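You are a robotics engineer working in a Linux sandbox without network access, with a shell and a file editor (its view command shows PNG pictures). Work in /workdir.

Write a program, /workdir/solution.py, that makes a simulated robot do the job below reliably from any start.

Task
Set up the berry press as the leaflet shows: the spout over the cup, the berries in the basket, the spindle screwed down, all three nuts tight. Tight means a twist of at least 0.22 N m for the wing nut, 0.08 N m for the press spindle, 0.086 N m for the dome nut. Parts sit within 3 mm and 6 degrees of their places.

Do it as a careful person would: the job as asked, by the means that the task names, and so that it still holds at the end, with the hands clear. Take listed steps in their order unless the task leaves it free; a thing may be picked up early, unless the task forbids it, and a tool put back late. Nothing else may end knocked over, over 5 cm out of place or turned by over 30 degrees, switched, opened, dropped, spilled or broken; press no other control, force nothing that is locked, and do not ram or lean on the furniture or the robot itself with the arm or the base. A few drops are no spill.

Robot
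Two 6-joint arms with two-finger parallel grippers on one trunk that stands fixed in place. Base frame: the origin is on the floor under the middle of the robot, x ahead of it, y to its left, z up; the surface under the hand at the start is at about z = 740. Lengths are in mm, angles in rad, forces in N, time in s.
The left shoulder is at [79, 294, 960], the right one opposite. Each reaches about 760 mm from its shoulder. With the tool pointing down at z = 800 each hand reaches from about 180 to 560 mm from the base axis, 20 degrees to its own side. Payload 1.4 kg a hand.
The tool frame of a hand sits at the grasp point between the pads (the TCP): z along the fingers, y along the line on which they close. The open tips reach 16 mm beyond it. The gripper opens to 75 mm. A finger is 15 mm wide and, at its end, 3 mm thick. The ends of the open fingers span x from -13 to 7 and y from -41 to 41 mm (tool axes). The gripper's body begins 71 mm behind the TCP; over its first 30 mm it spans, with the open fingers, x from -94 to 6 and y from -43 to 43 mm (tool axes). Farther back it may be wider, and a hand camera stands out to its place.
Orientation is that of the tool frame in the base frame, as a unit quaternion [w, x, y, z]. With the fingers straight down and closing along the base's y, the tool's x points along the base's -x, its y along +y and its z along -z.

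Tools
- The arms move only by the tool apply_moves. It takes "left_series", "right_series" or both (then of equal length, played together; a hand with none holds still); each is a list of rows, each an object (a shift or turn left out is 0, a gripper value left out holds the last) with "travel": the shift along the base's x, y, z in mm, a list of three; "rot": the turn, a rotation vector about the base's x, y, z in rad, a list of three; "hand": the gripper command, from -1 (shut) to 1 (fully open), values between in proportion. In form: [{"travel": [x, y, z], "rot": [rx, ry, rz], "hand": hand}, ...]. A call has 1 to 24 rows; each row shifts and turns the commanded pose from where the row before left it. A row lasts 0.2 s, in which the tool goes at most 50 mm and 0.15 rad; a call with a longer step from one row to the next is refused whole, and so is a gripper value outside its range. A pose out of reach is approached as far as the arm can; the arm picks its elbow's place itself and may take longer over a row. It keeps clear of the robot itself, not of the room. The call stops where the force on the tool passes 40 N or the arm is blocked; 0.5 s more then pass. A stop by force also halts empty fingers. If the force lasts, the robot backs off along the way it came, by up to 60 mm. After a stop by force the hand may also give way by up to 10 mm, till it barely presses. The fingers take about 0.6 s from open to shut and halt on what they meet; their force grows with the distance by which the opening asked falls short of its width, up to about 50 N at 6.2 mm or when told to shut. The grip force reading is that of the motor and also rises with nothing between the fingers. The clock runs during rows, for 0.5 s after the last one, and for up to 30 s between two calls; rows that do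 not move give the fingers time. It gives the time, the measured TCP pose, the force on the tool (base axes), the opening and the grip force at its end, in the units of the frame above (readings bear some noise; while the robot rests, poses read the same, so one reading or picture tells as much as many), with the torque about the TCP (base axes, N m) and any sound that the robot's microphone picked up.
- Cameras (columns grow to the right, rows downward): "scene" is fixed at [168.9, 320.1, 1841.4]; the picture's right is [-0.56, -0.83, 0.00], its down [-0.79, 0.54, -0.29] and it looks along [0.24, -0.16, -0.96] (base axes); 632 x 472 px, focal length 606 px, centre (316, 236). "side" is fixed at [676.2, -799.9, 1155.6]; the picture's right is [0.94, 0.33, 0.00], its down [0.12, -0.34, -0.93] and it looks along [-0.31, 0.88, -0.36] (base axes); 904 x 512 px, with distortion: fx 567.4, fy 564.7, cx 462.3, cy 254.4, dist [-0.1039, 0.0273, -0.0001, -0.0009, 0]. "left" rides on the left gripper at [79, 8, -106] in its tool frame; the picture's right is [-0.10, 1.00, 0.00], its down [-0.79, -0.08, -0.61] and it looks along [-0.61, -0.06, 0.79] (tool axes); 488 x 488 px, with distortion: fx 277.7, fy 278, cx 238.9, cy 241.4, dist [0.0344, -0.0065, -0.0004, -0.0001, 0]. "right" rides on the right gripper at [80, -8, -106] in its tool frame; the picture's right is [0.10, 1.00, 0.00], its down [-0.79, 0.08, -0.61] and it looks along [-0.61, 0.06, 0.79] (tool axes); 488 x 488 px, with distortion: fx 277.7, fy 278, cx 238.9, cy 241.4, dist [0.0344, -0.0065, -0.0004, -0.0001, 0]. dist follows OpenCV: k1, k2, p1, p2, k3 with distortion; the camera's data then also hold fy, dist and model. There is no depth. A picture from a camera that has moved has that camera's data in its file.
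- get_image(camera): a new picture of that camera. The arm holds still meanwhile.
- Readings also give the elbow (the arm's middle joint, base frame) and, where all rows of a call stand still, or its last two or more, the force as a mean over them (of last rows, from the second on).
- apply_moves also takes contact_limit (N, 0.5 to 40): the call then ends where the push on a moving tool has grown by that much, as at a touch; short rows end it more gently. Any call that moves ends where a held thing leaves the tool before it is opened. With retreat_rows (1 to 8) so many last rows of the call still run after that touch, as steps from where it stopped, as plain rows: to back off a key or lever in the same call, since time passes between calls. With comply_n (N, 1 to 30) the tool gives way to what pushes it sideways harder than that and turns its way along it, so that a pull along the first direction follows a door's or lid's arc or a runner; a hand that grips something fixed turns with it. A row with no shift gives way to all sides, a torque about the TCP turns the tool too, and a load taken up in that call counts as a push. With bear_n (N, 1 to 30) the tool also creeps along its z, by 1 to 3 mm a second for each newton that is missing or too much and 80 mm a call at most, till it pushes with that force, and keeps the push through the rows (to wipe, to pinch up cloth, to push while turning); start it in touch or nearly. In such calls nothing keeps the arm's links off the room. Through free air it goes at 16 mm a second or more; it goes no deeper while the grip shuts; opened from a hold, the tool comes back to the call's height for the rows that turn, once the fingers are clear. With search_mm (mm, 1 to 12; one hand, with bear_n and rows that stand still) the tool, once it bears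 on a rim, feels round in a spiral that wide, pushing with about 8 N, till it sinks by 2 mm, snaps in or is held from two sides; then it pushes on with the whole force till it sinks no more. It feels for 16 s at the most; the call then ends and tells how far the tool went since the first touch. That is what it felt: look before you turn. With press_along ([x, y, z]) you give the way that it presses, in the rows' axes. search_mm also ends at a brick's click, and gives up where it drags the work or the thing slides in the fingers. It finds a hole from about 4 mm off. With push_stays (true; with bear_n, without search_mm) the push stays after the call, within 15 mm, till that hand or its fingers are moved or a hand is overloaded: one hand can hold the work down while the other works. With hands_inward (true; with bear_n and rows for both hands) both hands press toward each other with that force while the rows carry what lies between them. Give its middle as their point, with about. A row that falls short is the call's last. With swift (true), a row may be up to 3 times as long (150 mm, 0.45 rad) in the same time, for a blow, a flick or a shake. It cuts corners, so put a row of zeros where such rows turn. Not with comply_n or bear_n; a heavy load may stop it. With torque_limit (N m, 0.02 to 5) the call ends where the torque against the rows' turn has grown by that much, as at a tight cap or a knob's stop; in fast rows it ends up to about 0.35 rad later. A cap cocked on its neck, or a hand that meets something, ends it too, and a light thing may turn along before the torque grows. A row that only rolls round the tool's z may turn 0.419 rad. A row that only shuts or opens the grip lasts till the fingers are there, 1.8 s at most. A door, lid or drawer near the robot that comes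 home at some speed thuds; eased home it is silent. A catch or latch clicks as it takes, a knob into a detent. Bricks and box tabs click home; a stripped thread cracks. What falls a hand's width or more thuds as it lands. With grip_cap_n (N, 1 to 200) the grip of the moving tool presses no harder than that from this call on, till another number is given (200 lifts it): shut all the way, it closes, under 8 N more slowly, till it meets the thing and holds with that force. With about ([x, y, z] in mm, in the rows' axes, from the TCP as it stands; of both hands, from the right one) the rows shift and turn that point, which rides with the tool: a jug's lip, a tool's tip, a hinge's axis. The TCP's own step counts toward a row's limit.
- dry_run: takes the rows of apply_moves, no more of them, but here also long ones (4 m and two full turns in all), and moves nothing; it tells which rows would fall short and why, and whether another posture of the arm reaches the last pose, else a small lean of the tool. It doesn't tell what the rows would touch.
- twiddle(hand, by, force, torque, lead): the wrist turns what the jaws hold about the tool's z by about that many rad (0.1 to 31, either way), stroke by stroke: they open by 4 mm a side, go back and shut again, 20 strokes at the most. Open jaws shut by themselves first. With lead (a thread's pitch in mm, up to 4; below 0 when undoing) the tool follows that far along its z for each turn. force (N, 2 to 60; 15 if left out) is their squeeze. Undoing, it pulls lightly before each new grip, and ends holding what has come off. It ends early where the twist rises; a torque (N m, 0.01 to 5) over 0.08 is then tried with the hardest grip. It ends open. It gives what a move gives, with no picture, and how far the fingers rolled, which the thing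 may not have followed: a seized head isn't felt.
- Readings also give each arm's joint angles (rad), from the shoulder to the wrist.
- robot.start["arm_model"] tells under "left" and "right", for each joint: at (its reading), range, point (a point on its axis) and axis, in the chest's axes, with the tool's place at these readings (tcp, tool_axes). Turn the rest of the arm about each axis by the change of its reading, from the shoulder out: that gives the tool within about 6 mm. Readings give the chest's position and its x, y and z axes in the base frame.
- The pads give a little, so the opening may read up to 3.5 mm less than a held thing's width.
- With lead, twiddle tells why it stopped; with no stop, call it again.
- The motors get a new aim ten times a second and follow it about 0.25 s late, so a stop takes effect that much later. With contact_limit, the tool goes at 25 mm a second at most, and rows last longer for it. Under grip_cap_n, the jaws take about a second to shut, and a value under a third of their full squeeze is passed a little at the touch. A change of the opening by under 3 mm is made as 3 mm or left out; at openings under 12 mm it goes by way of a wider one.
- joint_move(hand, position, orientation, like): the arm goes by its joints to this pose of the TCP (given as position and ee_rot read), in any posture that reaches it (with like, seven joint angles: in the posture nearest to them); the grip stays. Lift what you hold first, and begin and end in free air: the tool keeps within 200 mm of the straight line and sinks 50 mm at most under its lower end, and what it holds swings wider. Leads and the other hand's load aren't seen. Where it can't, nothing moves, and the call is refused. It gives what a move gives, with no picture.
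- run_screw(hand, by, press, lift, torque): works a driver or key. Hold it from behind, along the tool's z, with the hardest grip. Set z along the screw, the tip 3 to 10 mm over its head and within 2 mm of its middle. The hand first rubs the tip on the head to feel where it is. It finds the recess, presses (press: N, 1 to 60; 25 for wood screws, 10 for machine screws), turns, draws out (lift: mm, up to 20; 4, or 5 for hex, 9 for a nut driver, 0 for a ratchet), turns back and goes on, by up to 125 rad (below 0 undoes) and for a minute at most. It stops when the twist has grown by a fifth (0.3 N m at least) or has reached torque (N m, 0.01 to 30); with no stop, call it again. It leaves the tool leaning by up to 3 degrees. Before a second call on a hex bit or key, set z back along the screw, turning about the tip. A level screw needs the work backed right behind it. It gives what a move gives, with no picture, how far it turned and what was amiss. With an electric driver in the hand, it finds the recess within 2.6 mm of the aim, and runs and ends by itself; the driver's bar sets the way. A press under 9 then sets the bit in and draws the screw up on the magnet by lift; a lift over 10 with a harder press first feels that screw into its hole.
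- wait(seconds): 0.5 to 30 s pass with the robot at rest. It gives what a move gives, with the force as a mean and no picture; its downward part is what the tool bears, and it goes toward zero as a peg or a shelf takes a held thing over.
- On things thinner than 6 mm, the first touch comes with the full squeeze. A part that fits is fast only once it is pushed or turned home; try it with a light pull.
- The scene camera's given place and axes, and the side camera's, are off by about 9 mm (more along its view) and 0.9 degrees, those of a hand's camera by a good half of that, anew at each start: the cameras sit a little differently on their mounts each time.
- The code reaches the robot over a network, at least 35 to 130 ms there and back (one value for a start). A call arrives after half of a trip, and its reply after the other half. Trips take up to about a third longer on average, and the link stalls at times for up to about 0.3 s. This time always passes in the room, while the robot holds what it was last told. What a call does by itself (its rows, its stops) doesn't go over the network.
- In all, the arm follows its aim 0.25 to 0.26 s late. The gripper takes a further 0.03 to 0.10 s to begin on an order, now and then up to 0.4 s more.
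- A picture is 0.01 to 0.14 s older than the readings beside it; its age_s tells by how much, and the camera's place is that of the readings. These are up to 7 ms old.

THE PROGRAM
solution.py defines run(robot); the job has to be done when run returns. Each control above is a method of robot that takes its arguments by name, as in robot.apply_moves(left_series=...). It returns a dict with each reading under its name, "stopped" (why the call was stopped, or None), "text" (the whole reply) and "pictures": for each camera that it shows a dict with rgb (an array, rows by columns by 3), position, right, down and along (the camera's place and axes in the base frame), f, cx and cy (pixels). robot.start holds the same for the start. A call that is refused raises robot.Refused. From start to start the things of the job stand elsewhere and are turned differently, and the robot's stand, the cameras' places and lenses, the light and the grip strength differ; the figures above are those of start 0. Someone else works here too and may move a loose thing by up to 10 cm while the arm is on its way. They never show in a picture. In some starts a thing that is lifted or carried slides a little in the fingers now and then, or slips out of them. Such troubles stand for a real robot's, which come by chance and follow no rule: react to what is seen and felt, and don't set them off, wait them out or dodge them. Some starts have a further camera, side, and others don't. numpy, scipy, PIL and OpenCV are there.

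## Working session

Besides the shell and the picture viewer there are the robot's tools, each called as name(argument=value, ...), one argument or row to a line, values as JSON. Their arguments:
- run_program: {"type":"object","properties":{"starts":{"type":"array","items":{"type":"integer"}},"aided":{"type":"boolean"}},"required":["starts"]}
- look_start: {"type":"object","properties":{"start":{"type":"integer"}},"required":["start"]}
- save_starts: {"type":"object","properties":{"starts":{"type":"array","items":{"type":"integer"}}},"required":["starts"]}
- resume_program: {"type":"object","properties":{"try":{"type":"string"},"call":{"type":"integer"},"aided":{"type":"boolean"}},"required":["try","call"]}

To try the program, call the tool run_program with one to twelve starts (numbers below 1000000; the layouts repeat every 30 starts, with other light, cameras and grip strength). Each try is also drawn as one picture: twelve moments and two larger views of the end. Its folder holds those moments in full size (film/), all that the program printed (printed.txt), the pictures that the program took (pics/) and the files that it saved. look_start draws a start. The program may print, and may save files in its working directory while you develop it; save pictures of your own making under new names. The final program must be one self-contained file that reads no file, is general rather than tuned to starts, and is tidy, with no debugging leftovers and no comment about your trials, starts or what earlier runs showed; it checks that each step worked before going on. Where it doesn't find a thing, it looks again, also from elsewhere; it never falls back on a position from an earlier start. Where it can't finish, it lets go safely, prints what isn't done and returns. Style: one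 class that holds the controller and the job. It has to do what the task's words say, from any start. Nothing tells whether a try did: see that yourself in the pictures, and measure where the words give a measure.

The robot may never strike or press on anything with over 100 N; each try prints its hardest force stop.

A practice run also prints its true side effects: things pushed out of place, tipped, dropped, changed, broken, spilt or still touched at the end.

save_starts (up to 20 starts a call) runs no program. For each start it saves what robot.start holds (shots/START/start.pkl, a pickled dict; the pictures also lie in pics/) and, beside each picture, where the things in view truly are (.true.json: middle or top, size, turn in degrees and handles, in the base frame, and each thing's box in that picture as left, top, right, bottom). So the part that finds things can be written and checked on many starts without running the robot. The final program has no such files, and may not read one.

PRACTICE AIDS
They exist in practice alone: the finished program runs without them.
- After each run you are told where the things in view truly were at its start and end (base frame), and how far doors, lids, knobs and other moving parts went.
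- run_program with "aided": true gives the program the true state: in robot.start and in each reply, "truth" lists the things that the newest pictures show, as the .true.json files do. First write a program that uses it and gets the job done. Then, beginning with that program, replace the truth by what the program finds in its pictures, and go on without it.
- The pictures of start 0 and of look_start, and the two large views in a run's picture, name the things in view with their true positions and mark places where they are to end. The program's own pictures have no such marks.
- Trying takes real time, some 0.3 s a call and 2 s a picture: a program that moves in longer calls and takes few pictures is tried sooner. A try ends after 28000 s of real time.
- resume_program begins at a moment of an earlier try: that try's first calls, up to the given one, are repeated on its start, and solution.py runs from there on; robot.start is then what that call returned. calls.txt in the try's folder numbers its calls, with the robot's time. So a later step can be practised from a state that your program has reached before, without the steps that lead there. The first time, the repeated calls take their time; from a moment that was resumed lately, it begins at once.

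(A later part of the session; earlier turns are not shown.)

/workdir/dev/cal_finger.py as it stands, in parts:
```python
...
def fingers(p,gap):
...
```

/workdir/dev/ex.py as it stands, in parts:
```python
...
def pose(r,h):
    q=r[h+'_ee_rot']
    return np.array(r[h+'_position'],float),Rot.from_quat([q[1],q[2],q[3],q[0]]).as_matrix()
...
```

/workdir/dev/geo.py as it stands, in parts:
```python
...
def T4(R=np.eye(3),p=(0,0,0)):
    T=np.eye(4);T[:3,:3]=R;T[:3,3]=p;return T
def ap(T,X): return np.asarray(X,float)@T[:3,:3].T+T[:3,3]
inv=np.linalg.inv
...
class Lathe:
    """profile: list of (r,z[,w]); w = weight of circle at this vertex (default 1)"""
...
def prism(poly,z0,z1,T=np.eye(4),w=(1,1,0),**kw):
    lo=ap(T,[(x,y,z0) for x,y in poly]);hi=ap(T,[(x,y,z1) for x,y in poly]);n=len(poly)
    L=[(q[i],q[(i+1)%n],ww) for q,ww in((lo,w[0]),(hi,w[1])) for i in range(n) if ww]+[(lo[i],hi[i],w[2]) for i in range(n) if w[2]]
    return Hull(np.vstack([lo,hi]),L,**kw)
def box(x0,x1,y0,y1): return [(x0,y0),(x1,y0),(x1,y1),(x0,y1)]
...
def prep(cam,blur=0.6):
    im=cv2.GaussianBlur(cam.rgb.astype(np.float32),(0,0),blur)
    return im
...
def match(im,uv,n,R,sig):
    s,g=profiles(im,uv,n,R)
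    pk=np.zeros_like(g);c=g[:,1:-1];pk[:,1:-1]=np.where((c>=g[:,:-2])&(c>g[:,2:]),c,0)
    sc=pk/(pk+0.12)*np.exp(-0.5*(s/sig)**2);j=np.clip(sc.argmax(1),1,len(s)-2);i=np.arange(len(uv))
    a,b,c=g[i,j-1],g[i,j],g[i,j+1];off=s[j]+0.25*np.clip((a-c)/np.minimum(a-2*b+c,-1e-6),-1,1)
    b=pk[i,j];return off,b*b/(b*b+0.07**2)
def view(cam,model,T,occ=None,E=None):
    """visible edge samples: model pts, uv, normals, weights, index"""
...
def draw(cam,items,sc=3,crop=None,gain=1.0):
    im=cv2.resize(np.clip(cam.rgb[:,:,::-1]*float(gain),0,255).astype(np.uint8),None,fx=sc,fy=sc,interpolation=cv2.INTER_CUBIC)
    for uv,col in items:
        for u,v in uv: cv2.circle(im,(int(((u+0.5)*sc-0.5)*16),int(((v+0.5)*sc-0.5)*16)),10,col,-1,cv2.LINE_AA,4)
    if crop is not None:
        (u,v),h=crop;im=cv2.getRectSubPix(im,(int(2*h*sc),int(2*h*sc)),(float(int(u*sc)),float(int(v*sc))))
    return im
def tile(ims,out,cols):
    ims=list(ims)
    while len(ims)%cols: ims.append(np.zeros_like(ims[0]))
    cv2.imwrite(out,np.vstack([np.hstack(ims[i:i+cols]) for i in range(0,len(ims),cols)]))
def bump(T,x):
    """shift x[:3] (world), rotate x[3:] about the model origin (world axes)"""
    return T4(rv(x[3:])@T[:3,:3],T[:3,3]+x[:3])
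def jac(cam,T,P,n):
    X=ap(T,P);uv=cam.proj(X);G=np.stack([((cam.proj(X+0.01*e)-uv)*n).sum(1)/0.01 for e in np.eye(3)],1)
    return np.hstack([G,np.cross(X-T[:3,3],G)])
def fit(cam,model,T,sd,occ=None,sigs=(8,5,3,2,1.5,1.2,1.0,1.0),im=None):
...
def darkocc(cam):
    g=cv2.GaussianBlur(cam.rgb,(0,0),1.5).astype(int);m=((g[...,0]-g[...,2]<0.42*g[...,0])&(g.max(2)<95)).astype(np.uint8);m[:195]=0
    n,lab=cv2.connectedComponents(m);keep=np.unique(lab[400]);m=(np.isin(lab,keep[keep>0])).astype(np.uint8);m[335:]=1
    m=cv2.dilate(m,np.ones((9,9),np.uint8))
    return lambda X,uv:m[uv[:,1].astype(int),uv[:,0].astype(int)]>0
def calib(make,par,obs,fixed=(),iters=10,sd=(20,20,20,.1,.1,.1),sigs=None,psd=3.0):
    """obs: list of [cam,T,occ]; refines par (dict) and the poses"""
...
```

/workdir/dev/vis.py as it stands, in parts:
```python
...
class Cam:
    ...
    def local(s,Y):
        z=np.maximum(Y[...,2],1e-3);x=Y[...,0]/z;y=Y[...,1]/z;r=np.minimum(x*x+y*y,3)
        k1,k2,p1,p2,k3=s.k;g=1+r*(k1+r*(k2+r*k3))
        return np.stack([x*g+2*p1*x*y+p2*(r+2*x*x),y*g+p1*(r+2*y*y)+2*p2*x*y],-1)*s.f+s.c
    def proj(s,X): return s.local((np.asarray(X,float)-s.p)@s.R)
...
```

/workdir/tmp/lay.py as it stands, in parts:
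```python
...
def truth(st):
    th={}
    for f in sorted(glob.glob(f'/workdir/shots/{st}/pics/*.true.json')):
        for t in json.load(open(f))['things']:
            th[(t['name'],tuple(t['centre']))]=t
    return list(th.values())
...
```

View /workdir/tmp/a.png

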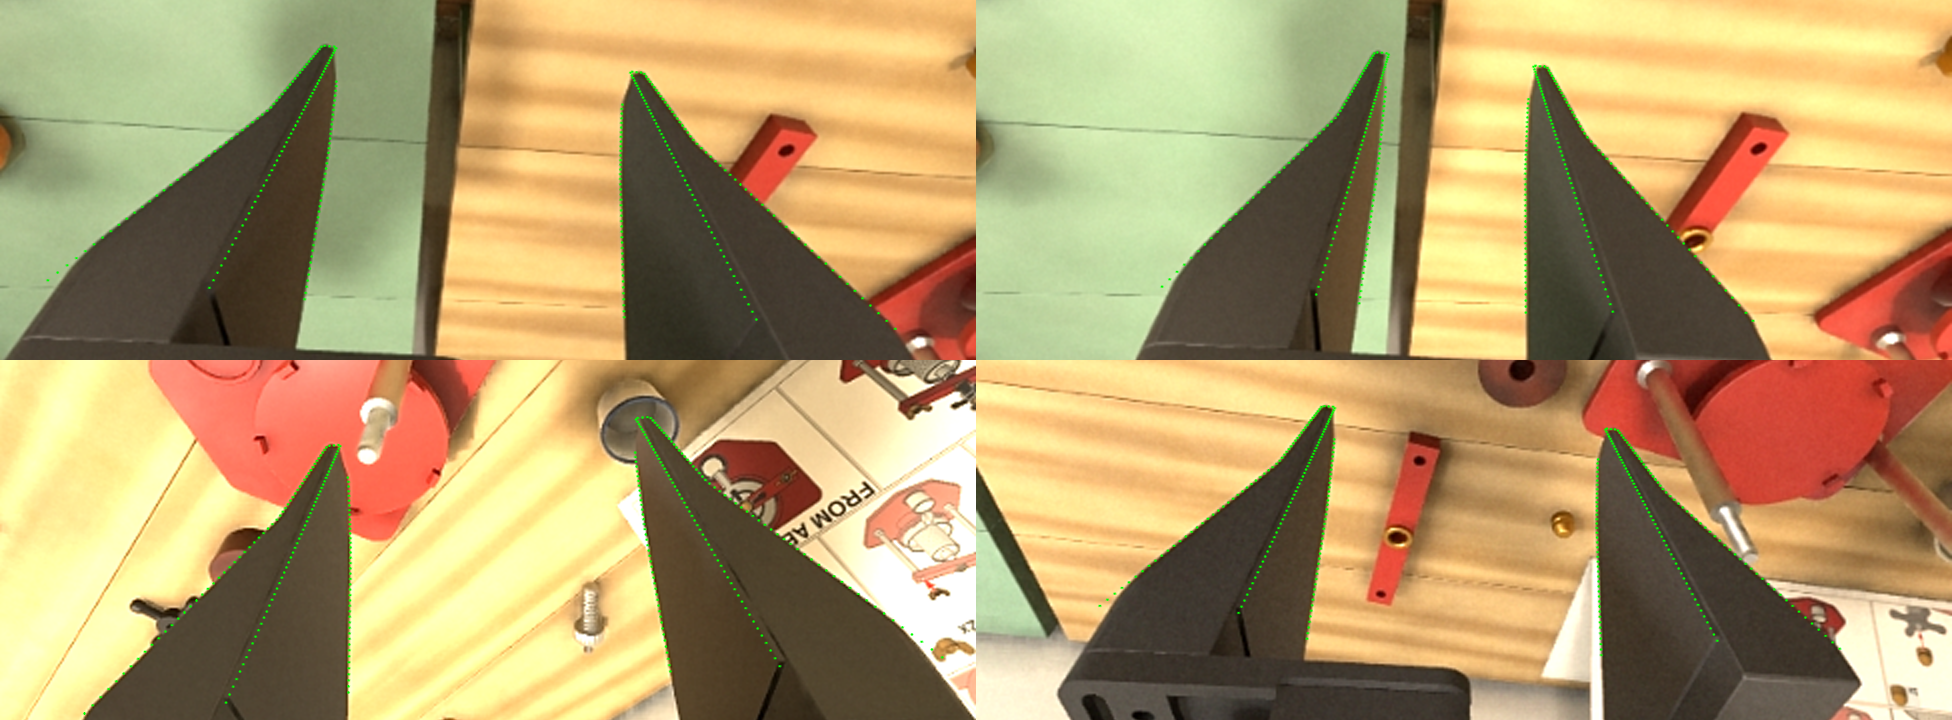

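```bash
cd /workdir
cat >> dev/geo.py <<'E'
def response(cam,blur=1.0):
    im=cv2.GaussianBlur(cam.rgb.astype(np.float32),(0,0),0.8);base=cv2.GaussianBlur(im,(0,0),3)+15
    G=[]
    for dx,dy in((1,0),(0,1)):
        g=cv2.Sobel(im,cv2.CV_32F,dx,dy,scale=1/8)/base;m=g.mean(2,keepdims=True);G.append(np.concatenate([m,1.73*(g-m)],2))
    xx,yy,xy=(G[0]**2).sum(2),(G[1]**2).sum(2),(G[0]*G[1]).sum(2);out=[]
    A=[np.sqrt(np.maximum(np.cos(a)**2*xx+np.sin(a)**2*yy+np.sin(2*a)*xy,0)).astype(np.float32) for a in np.arange(12)*np.pi/12]
    for b in range(12):
        g=np.maximum(A[b]-1.5*A[(b+6)%12],0);out.append(cv2.GaussianBlur(g/(g+0.04),(0,0),blur))
    return np.stack(out)
def search(cam,model,Ts,rad,step,occ=None,resp=None,nmax=160):
    resp=response(cam) if resp is None else resp;a=np.arange(-rad,rad+1e-6,step);d=np.array([(x,y,0) for x in a for y in a if x*x+y*y<=rad*rad+1e-6]);best=[]
    for T in Ts:
        P,uv,n,w,_=view(cam,model,T,occ)
        if len(P)<8: continue
        k=slice(None,None,len(P)//nmax+1);P,n,w=P[k],n[k],w[k]
        b=np.round(np.arctan2(n[:,1],n[:,0])*12/np.pi).astype(int)%12
        q=np.rint(cam.proj(ap(T,P)[None]+d[:,None])).astype(int)
        s=resp[b[None],np.clip(q[...,1],0,resp.shape[1]-1),np.clip(q[...,0],0,resp.shape[2]-1)]@w/w.sum()
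        j=s.argmax();best.append((s[j],T4(T[:3,:3],T[:3,3]+d[j])))
    return sorted(best,key=lambda x:-x[0])
E
cat > dev/cal_parts.py <<'E'
import sys; sys.path.insert(0,'/workdir/dev')
from geo import *
O=lambda p:type('o',(),p)
def cup(p): g=O(p);return [Lathe([(0,0),(g.rb,0,0.5),(g.r1,g.z1,0),(g.ro,g.zr,1),(g.ri,g.zi,1),(g.rf,g.zf,0.3),(0,g.zf)])]
def pan(p):
    g=O(p);M=[Lathe([(0,0),(g.rb,0,0.5),(g.r,g.h),(g.ri,g.h),(g.rf,g.zf,0.5),(g.pr,g.zf,0.5),(g.pr,g.ph),(0,g.ph)],step=2.5)]
    M.append(prism(box(-g.so,g.so,-g.sl,-49),g.s0,g.sf,w=(0.4,0,0),step=2))
    for s in(-1,1): M.append(prism(box(s*g.si,s*g.so,-g.sl,-49),g.sf,g.st,w=(0,1,0.5),step=2))
    return M
def disc(p):
    g=O(p);M=[Lathe([(g.ri,0,0.3),(g.r,0,0.6),(g.r,g.h),(g.ri,g.h),(g.ri,0,0)])]
    return M
def basket(p): g=O(p);return [Lathe([(g.ri,0,0.3),(g.r,0,0.4),(g.r,g.h),(g.ri,g.h),(g.ri,0,0)])]
def plate(p): g=O(p);return [Lathe([(0,0),(g.r,0,0.5),(g.r,g.t),(g.k,g.t2,0.6),(g.k,g.h),(0,g.h)])]
def holder(p): g=O(p);return [Lathe([(0,0),(g.r,0,0.6),(g.r,g.h),(g.rc,g.h,0.7),(g.ri,g.hc,0.7),(g.ri,g.zf,0.3),(0,g.zf)])]
def yoke(p):
    g=O(p);M=[prism(box(-g.l,g.l,-g.w,g.w),0,g.t,w=(0.7,1,0.5),trim=1),Lathe([(g.r,g.t,0.6),(g.r,g.h),(g.ri,g.h),(g.ri,g.t,0)])]
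    return M+[Lathe([(g.hr,g.t+0.01,1.5),(g.hr,g.t+0.02,0)],T4(p=(s*g.hx,0,0))) for s in(-1,1)]
def wing(p):
    g=O(p);M=[Lathe([(0,0),(g.rb,0,0.7),(g.r,g.h),(g.ri,g.h),(g.ri,2,0),(0,2)],step=1.5)]
    for s in(-1,1): M.append(prism([(s*8,g.z0),(s*g.x1,g.z1),(s*g.x2,g.z2),(s*g.x3,g.z3),(s*g.x4,g.z4)],-g.t,g.t,T4(Rx(np.pi/2)),w=(1,1,1),step=1.5))
    return M
def dome(p): g=O(p);return [Lathe([(0,0),(g.r,0),(g.r,g.z1,0.5),(g.r2,g.z1+1,0),(g.r3,g.z3,0),(g.r4,g.z4,0),(g.r5,g.h,0.3),(0,g.h)],step=1.5)]
def handle(p):
    g=O(p);M=[Lathe([(g.ri,0,0.5),(g.r,0),(g.r,g.h,0.6),(g.ri,g.h),(g.ri,0,0)],step=1.5)]
    for k in range(4): M.append(Lathe([(g.a0,12.5,0),(g.a1,g.l1,0),(g.a2,g.l2,0),(g.a2,g.l3,0),(g.a4,g.l4,0.7),(0,g.l5)],T4(Rz(k*np.pi/2)@Ry(np.pi/2),(0,0,g.za)),step=1.5))
    return M
def spindle(p): g=O(p);return [Lathe([(0,0),(g.r0,0),(g.r,1.5,0),(g.r,g.z1,0.3),(g.rc,g.z1),(g.rc,g.z2),(g.rs,g.z2,0.3),(g.rs,g.h),(0,g.h)],step=1.5)]
S={'enamel juice cup':(cup,dict(rb=21,r1=22.5,z1=31,ro=24,zr=32.5,ri=21.5,zi=33,rf=19,zf=3),('ro','z1','zr','r1')),
'spouted juice pan':(pan,dict(rb=50,r=50,h=20,ri=47,rf=47,zf=3,pr=4,ph=11,so=8,si=6,sl=82,s0=1,sf=3,st=12),('r','h')),
'grooved drain disc':(disc,dict(r=26.5,h=10,ri=5),('r',)),
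'perforated press basket':(basket,dict(r=30,ri=27.5,h=68),('r',)),
'pressing plate':(plate,dict(r=26.5,t=10,t2=10,k=10,h=32),('r','h')),
'spindle holder':(holder,dict(r=28,h=26,rc=8.5,ri=7.5,hc=25,zf=3),('r','hc')),
'press yoke':(yoke,dict(l=94,w=12,t=15,r=11,h=21,ri=7.5,hr=5,hx=80),('hx',)),
'wing nut':(wing,dict(rb=9,r=8.5,h=11,ri=4.5,z0=3,x1=18,z1=10,x2=20,z2=18,x3=15,z3=21,x4=8,z4=11,t=2),('rb',)),
'dome nut':(dome,dict(r=9.5,z1=7,r2=9,r3=8.7,z3=12,r4=7,z4=16,r5=4,h=19.5),('r','z3','z4')),
'cross handle':(handle,dict(ri=4.5,r=13,h=11,a0=4.2,a1=3.6,l1=28,a2=5,l2=30,l3=36,a4=3,l4=38.5,l5=39,za=5.5),('l5','l4')),
'press spindle':(spindle,dict(r0=5.5,r=7,z1=44,rc=13,z2=56,rs=3.5,h=74),('h',))}
if __name__=='__main__':
    sys.path.insert(0,'/workdir/tmp');from lay import truth
    L=pickle.load(open('runs/005_start0/log.pkl','rb'));TR={}
    for t in L[0][1]['truth']: TR.setdefault(t['name'],t)
    ims=[];out={}
    for name,(mk,par,fx) in S.items():
        t=TR[name];obs=[];R=Rz(np.radians(t['yaw']));c=np.array(t['centre']);c[2]=740
        if 'pan' in name: c=c+R@[0,16,0]
        Ts=[T4(R@Rz(a),c) for a in((0,) if mk not in(pan,yoke,wing,handle) else np.radians([-6,-3,0,3,6]))]
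        if 'press spindle' in name:
            Ts=[]
            for a in range(0,360,5):
                Q=Rz(np.radians(a))@Ry(np.radians(82));Ts.append(T4(Q,np.array(t['centre'])-Q@[0,0,37]))
        for l in L[1:]:
            if l[0]!=name: continue
            cam=Cam(l[2]['pictures'][l[1]]);oc=darkocc(cam) if mk not in(holder,handle) else None
            b=[]
            for dz in (-4,0,4,8): b+=search(cam,mk(par),[bump(T,np.r_[0,0,dz,0,0,0]) for T in Ts],26,1.5,oc)
            s,T=max(b,key=lambda x:x[0]);T,q=fit(cam,mk(par),T,(5,5,5,.04,.04,.1),oc,sigs=(3,2,2,1.5,1));obs.append([cam,T,oc])
        print(name,end=': ');calib(mk,par,obs,fx,iters=9,sd=(10,10,10,.02,.02,.1),sigs=[2,2,1.5,1.5,1.2,1,1,1,1],psd=1.5)
        out[name]=par
        for cam,T,oc in (obs[0],obs[-1]):
            uv=view(cam,mk(par),T,oc)[1];c0=(uv.min(0)+uv.max(0))/2;h=max((uv.max(0)-uv.min(0)).max()/2+6,20);sc=160/h
            ims.append(cv2.resize(draw(cam,[(uv,(0,255,0))],sc,(c0,h),1.3),(320,320)))
    tile(ims,'tmp/a.png',6);pickle.dump(out,open('tmp/parts_cal.pkl','wb'))
E
time python3 dev/cal_parts.py
```

```text
enamel juice cup: rb=20.66(0.13) ri=21.64(0.05) zi=31.16(0.10) rf=18.03(0.22) zf=1.12(0.54) | inl 0.91 medres 0.22
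spouted juice pan: rb=48.74(0.18) ri=46.92(0.06) rf=46.90(0.11) zf=4.15(0.28) pr=3.51(0.09) ph=10.26(0.45) so=7.66(0.10) si=7.66(0.10) sl=81.39(0.99) s0=1.08(1.43) sf=3.00(1.50) st=12.06(0.99) | inl 0.80 medres 0.25
grooved drain disc: h=8.93(0.19) ri=5.34(0.08) | inl 0.93 medres 0.19
perforated press basket: ri=27.00(0.05) h=66.31(0.41) | inl 0.90 medres 0.21
pressing plate: t=8.77(0.33) t2=9.92(0.82) k=10.02(0.06) | inl 0.91 medres 0.09
spindle holder: h=25.84(0.24) rc=7.67(0.08) ri=8.13(0.24) zf=3.97(0.86) | inl 0.95 medres 0.11
press yoke: l=93.70(0.14) w=11.91(0.05) t=15.33(0.35) r=11.86(0.06) h=19.78(0.41) ri=7.38(0.07) hr=4.69(0.07) | inl 0.94 medres 0.13
wing nut: r=9.30(0.14) h=10.26(0.37) ri=4.37(0.09) z0=2.38(0.40) x1=18.23(0.28) z1=7.63(0.44) x2=20.85(0.30) z2=18.92(0.50) x3=13.45(0.22) z3=21.53(0.52) x4=8.26(0.14) z4=11.04(0.42) t=1.96(0.05) | inl 0.90 medres 0.22
dome nut: z1=7.91(0.29) r2=9.03(0.22) r3=9.09(0.22) r4=6.52(0.34) r5=4.68(0.15) h=19.08(0.42) | inl 0.91 medres 0.23
cross handle: ri=4.37(0.07) r=13.91(0.06) h=9.73(0.19) a0=3.82(0.07) a1=3.85(0.06) l1=27.12(0.33) a2=5.09(0.04) l2=30.10(0.31) l3=36.62(0.16) a4=2.66(0.20) za=5.10(0.17) | inl 0.98 medres 0.20
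press spindle: r0=4.96(0.37) r=6.70(0.05) z1=44.33(0.20) rc=13.19(0.09) z2=56.15(0.22) rs=3.77(0.08) | inl 0.87 medres 0.33
real	0m30.731s
user	0m29.773s
sys	0m2.356s
```

View /workdir/tmp/a.png

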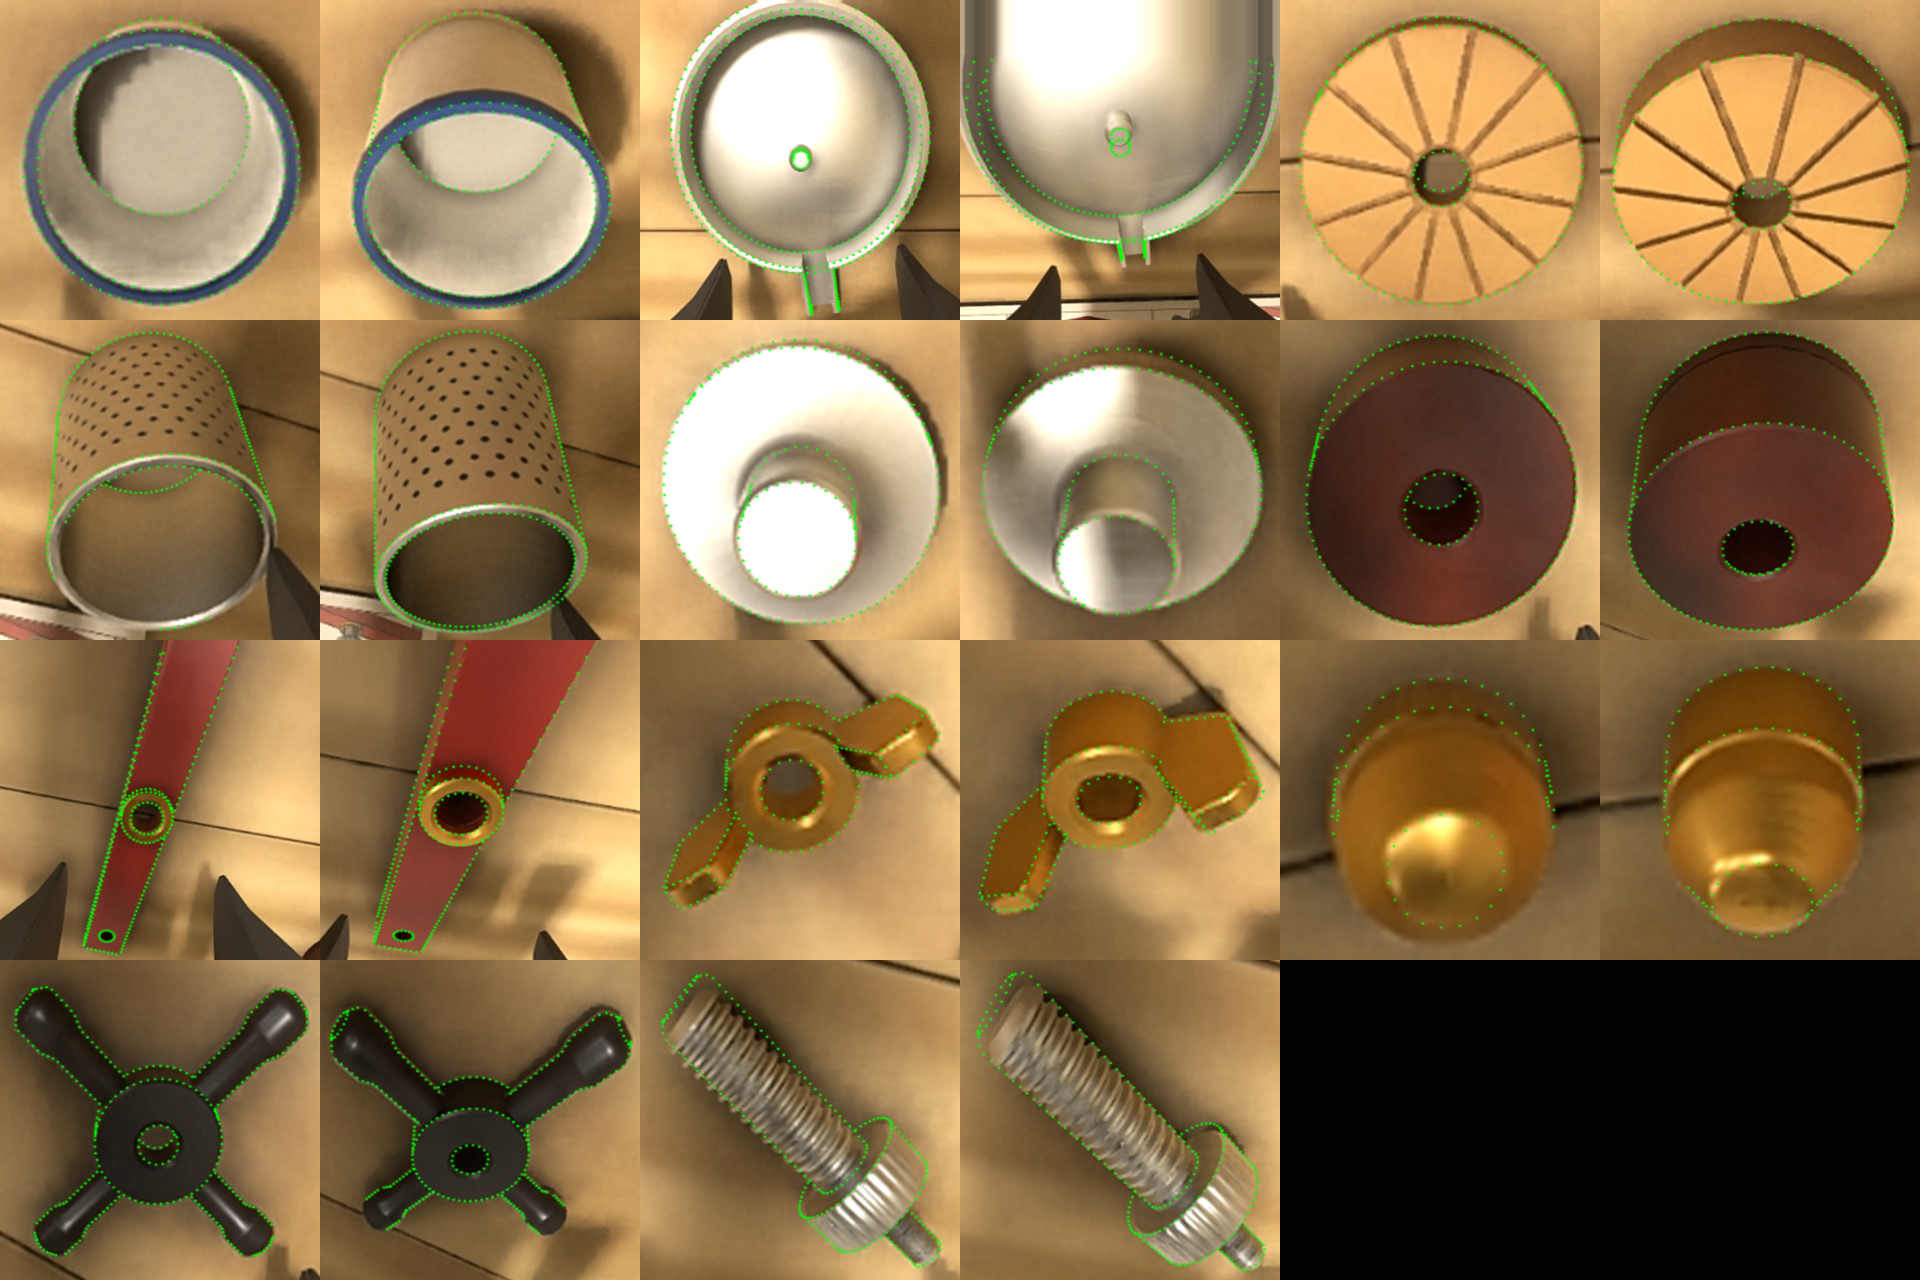

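```bash
cd /workdir
cat >> dev/cal_finger.py <<'E'
E
cat > dev/mount.py <<'E'
from geo import *
import cal_finger
FP=pickle.load(open('/workdir/tmp/finger_cal.pkl','rb'))
def nominal(h):
    s=SIDE[h];R=np.array([[-0.0975*s,0.9952,0],[-0.7869,-0.0771*s,-0.6123],[-0.6094,-0.0597*s,0.7906]]).T;u,_,v=np.linalg.svd(R)
    return T4(u@v,(79.6,7.9*s,-106.5))
def fit_mount(h,pics):
    """pics: [(picture,gap)] -> camera pose in tool frame"""
    M=nominal(h);M0=M;cams=[Cam(p) for p,g in pics];ims=[prep(c) for c in cams];ms=[cal_finger.fingers(FP,g) for p,g in pics]
    Pr=np.diag(1/np.array([4,4,4,.005,.005,.005])**2)
    for sig in [12,10,8,6,5,4,3,2,1.5,1,1]:
        rows=[]
        for c,im,m in zip(cams,ims,ms):
            c.p=M[:3,3];c.R=M[:3,:3];P,uv,n,w,k=view(c,m,np.eye(4));off,q=match(im,uv,n,np.ceil(2.2*sig),sig)
            j=jac(c,np.eye(4),P,n);j[:,3:]=np.cross(P-c.p,j[:,:3]);rows.append((-j,off,w*q))
        J,off,w=[np.concatenate([r[i] for r in rows]) for i in range(3)];x0=np.r_[M[:3,3]-M0[:3,3],lg(M[:3,:3]@M0[:3,:3].T)];x=0*x0
        for _ in range(4):
            r=off-J@x;u=w/(1+(r/(0.5*sig))**2)**1.5/(0.5*sig)**2/3;x=np.linalg.solve((J*u[:,None]).T@J+Pr,(J*u[:,None]).T@off-Pr@x0)
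        M=bump(M,x)
    return M,(w*(abs(r)<0.7)).sum()/w.sum()
E
python3 - <<'E'
import sys; sys.path.insert(0,'/workdir/dev')
from mount import *
np.set_printoptions(precision=1)
L=pickle.load(open('runs/006_start3/log.pkl','rb'))[1:-2];par,Ts=pickle.load(open('tmp/frame_cal.pkl','rb'))
Rf=Rz(np.radians(-3));T=T4(Rf,np.array([349,38,743.3])+Rf@[0,34,0])
for h in SIDE:
    M,q=fit_mount(h,[(l[2]['pictures'][h],75) for l in L if l[1]==h][:5]);print(M[:3,3]-nominal(h)[:3,3],q)
    for l,t in zip(L,Ts):
        if l[1]!=h: continue
        c=Cam(l[2]['pictures'][h]);t=t.copy();Tc=inv(t)@T4(c.R,c.p);Tc[:3,3]*=0.995;Tt=T@Tc@inv(M);p,R=pose(l[3],h);q=ik(h,p,R)
        print(np.degrees(q).round(),np.degrees(ik(h,Tt[:3,3],Tt[:3,:3])-q),Tt[:3,3]-p)
E
```

```text
[-0.4  1.9  1.5] 0.9480020664724139
[42. 42. 51. 75. 90.  0.] [-1.2  1.2 -1.2  1.3 -2.4 -0.4] [ 1.   3.5 -3.9]
[42. 39. 58. 84. 90. -0.] [-1.   1.  -0.6  0.7 -2.3 -0.2] [-0.2  0.9 -3.3]
[37. 32. 67. 80. 90. 55.] [-1.2  0.6 -0.2  0.7 -2.3 -0.4] [ 0.   2.4 -1.2]
[ 47.  33.  66.  81.  90. -55.] [-1.2  0.6  0.1  0.4 -2.3  0.1] [-1.   3.2 -5.4]
[36. 25. 78. 76. 90. 94.] [-1.3  0.5  0.   0.7 -2.1 -0.5] [-0.3  3.3 -1.6]
[ 36.  21.  84.  75.  90. 117.] [-1.5  0.4  0.1  0.8 -2.2 -0.4] [-0.5  4.4 -1.4]
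[42. 12. 95. 47. 90.  0.] [-1.3  0.4  0.1  0.7 -2.3 -0.3] [-0.5  4.  -3.9]
[ 42.  -1. 110.  46.  90.  -0.] [-1.2  0.6 -0.2  0.8 -2.5 -0.5] [-1.6  1.6 -2.7]
[ 48.  38.  77.  65.  90. -43.] [-1.5  0.6 -0.   0.5 -2.4 -0.2] [ 0.   4.9 -4.7]
[ 45.  36.  90.  54.  90. -46.] [-1.3  0.6 -0.1  0.5 -2.4 -0.4] [-1.3  3.3 -4.6]
[ 36.  22. 112.  31.  70. -51.] [-1.3  0.6 -0.4  1.2 -2.4 -0.5] [-1.7  2.8 -1.4]
[ 34.  27. 111.  43.  90. -56.] [-1.4  0.5 -0.3  0.6 -2.7 -0.8] [-1.7  1.4 -2.9]
[ 18.  14. 124.  33.  61. -69.] [-1.3  0.4 -0.5  1.2 -2.7 -0.5] [-1.3  0.1  1.7]
[-4.   2.4  8. ] 0.9243130915752864
[47. 55. 26. 87. 90.  3.] [ 0.3  0.9 -1.1  0.5  0.8 -3.1] [ 2.2 -0.8 -2.7]
[49. 40. 55. 74. 90. -0.] [ 0.3  0.7 -0.5  0.1  0.7 -3.1] [ 2.3 -0.2 -3.1]
[ 55.  34.  65.  69.  91. -55.] [ 0.4  0.5 -0.  -0.1  0.4 -3. ] [ 0.9  2.5 -3.1]
[44. 34. 66. 69. 89. 55.] [ 0.5  0.6 -0.6  0.4  0.9 -3.2] [-1.  -1.3 -2.9]
[ 55.  41.  55.  85.  90. -94.] [ 0.4  0.5  0.1 -0.1  0.2 -2.8] [-0.7  3.4 -3.9]
[  55.   36.   64.   82.   90. -117.] [ 0.5  0.3  0.3 -0.2  0.2 -2.8] [-2.4  3.8 -3.5]
[50. 25. 78. 52. 91.  0.] [ 0.7  0.6 -0.4  0.1  0.6 -3.4] [ 0.2  1.4 -2.5]
[49. 11. 97. 47. 90. -0.] [ 0.4  0.6 -0.4  0.2  0.8 -3.2] [ 2.3 -0.3 -1.2]
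[ 54.  59.  49.  72.  90. -36.] [ 0.1  1.  -0.9  0.3  0.4 -3.2] [ 3.5  0.3 -3.7]
[ 49.  37.  89.  35.  74. -38.] [ 0.5  0.7 -0.5  0.2  0.7 -3.2] [ 1.7  1.8 -2.8]
[ 47.  42.  87.  52.  90. -43.] [ 0.4  0.4 -0.3 -0.4  0.3 -3. ] [ 2.5  3.3 -1.9]
[ 36.  22. 113.  27.  66. -50.] [ 0.5  0.5 -0.7  0.5  0.6 -3.2] [ 2.6  2.2 -0.3]
```

```bash
cd /workdir
python3 - <<'E'
import sys; sys.path.insert(0,'/workdir/tmp')
from lay import *
import cv2,glob
for st in range(30):
    o=[]
    for t in truth(st):
        c=np.array(t['centre'][:2]);d=min(np.hypot(c[0]-60,c[1]-sy) for sy in (300,-300))
        if d>615 and t['name'] not in('leaflet',):
            az=np.degrees(np.arctan2(c[1]-(300 if c[1]>0 else -300),c[0]-60))
            o.append((t['name'].split()[-1],int(d),int((t['yaw']-az+90)%180-90)))
    if o: print(st,o)
fs=sorted(glob.glob('runs/007_start3/film/*'));print(cv2.imread(fs[-1]).shape)
im=cv2.imread('runs/007_start3/film.png');print(im.shape)
E
```

```text
1 [('yoke', 633, -22), ('nut', 729, 30)]
3 [('handle', 634, -56), ('spindle', 647, 1)]
4 [('yoke', 674, 44)]
7 [('spindle', 698, 31)]
8 [('yoke', 716, -24), ('spindle', 673, -4)]
9 [('plate', 699, 60)]
11 [('yoke', 671, -53)]
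12 [('yoke', 646, -45)]
13 [('handle', 640, 5)]
14 [('basket', 627, 71), ('yoke', 682, -10), ('handle', 649, -47)]
15 [('yoke', 704, 50)]
17 [('yoke', 687, 36), ('nut', 663, 4)]
18 [('spindle', 627, 3)]
19 [('yoke', 659, -3)]
20 [('yoke', 661, 69), ('spindle', 615, 23)]
21 [('nut', 641, 61)]
22 [('yoke', 670, -12)]
23 [('spindle', 656, -40)]
24 [('basket', 619, 47), ('yoke', 625, -62)]
28 [('nut', 624, 21)]
29 [('basket', 629, -12), ('yoke', 620, 82), ('spindle', 694, -30)]
(400, 640, 3)
(1000, 1280, 3)
```

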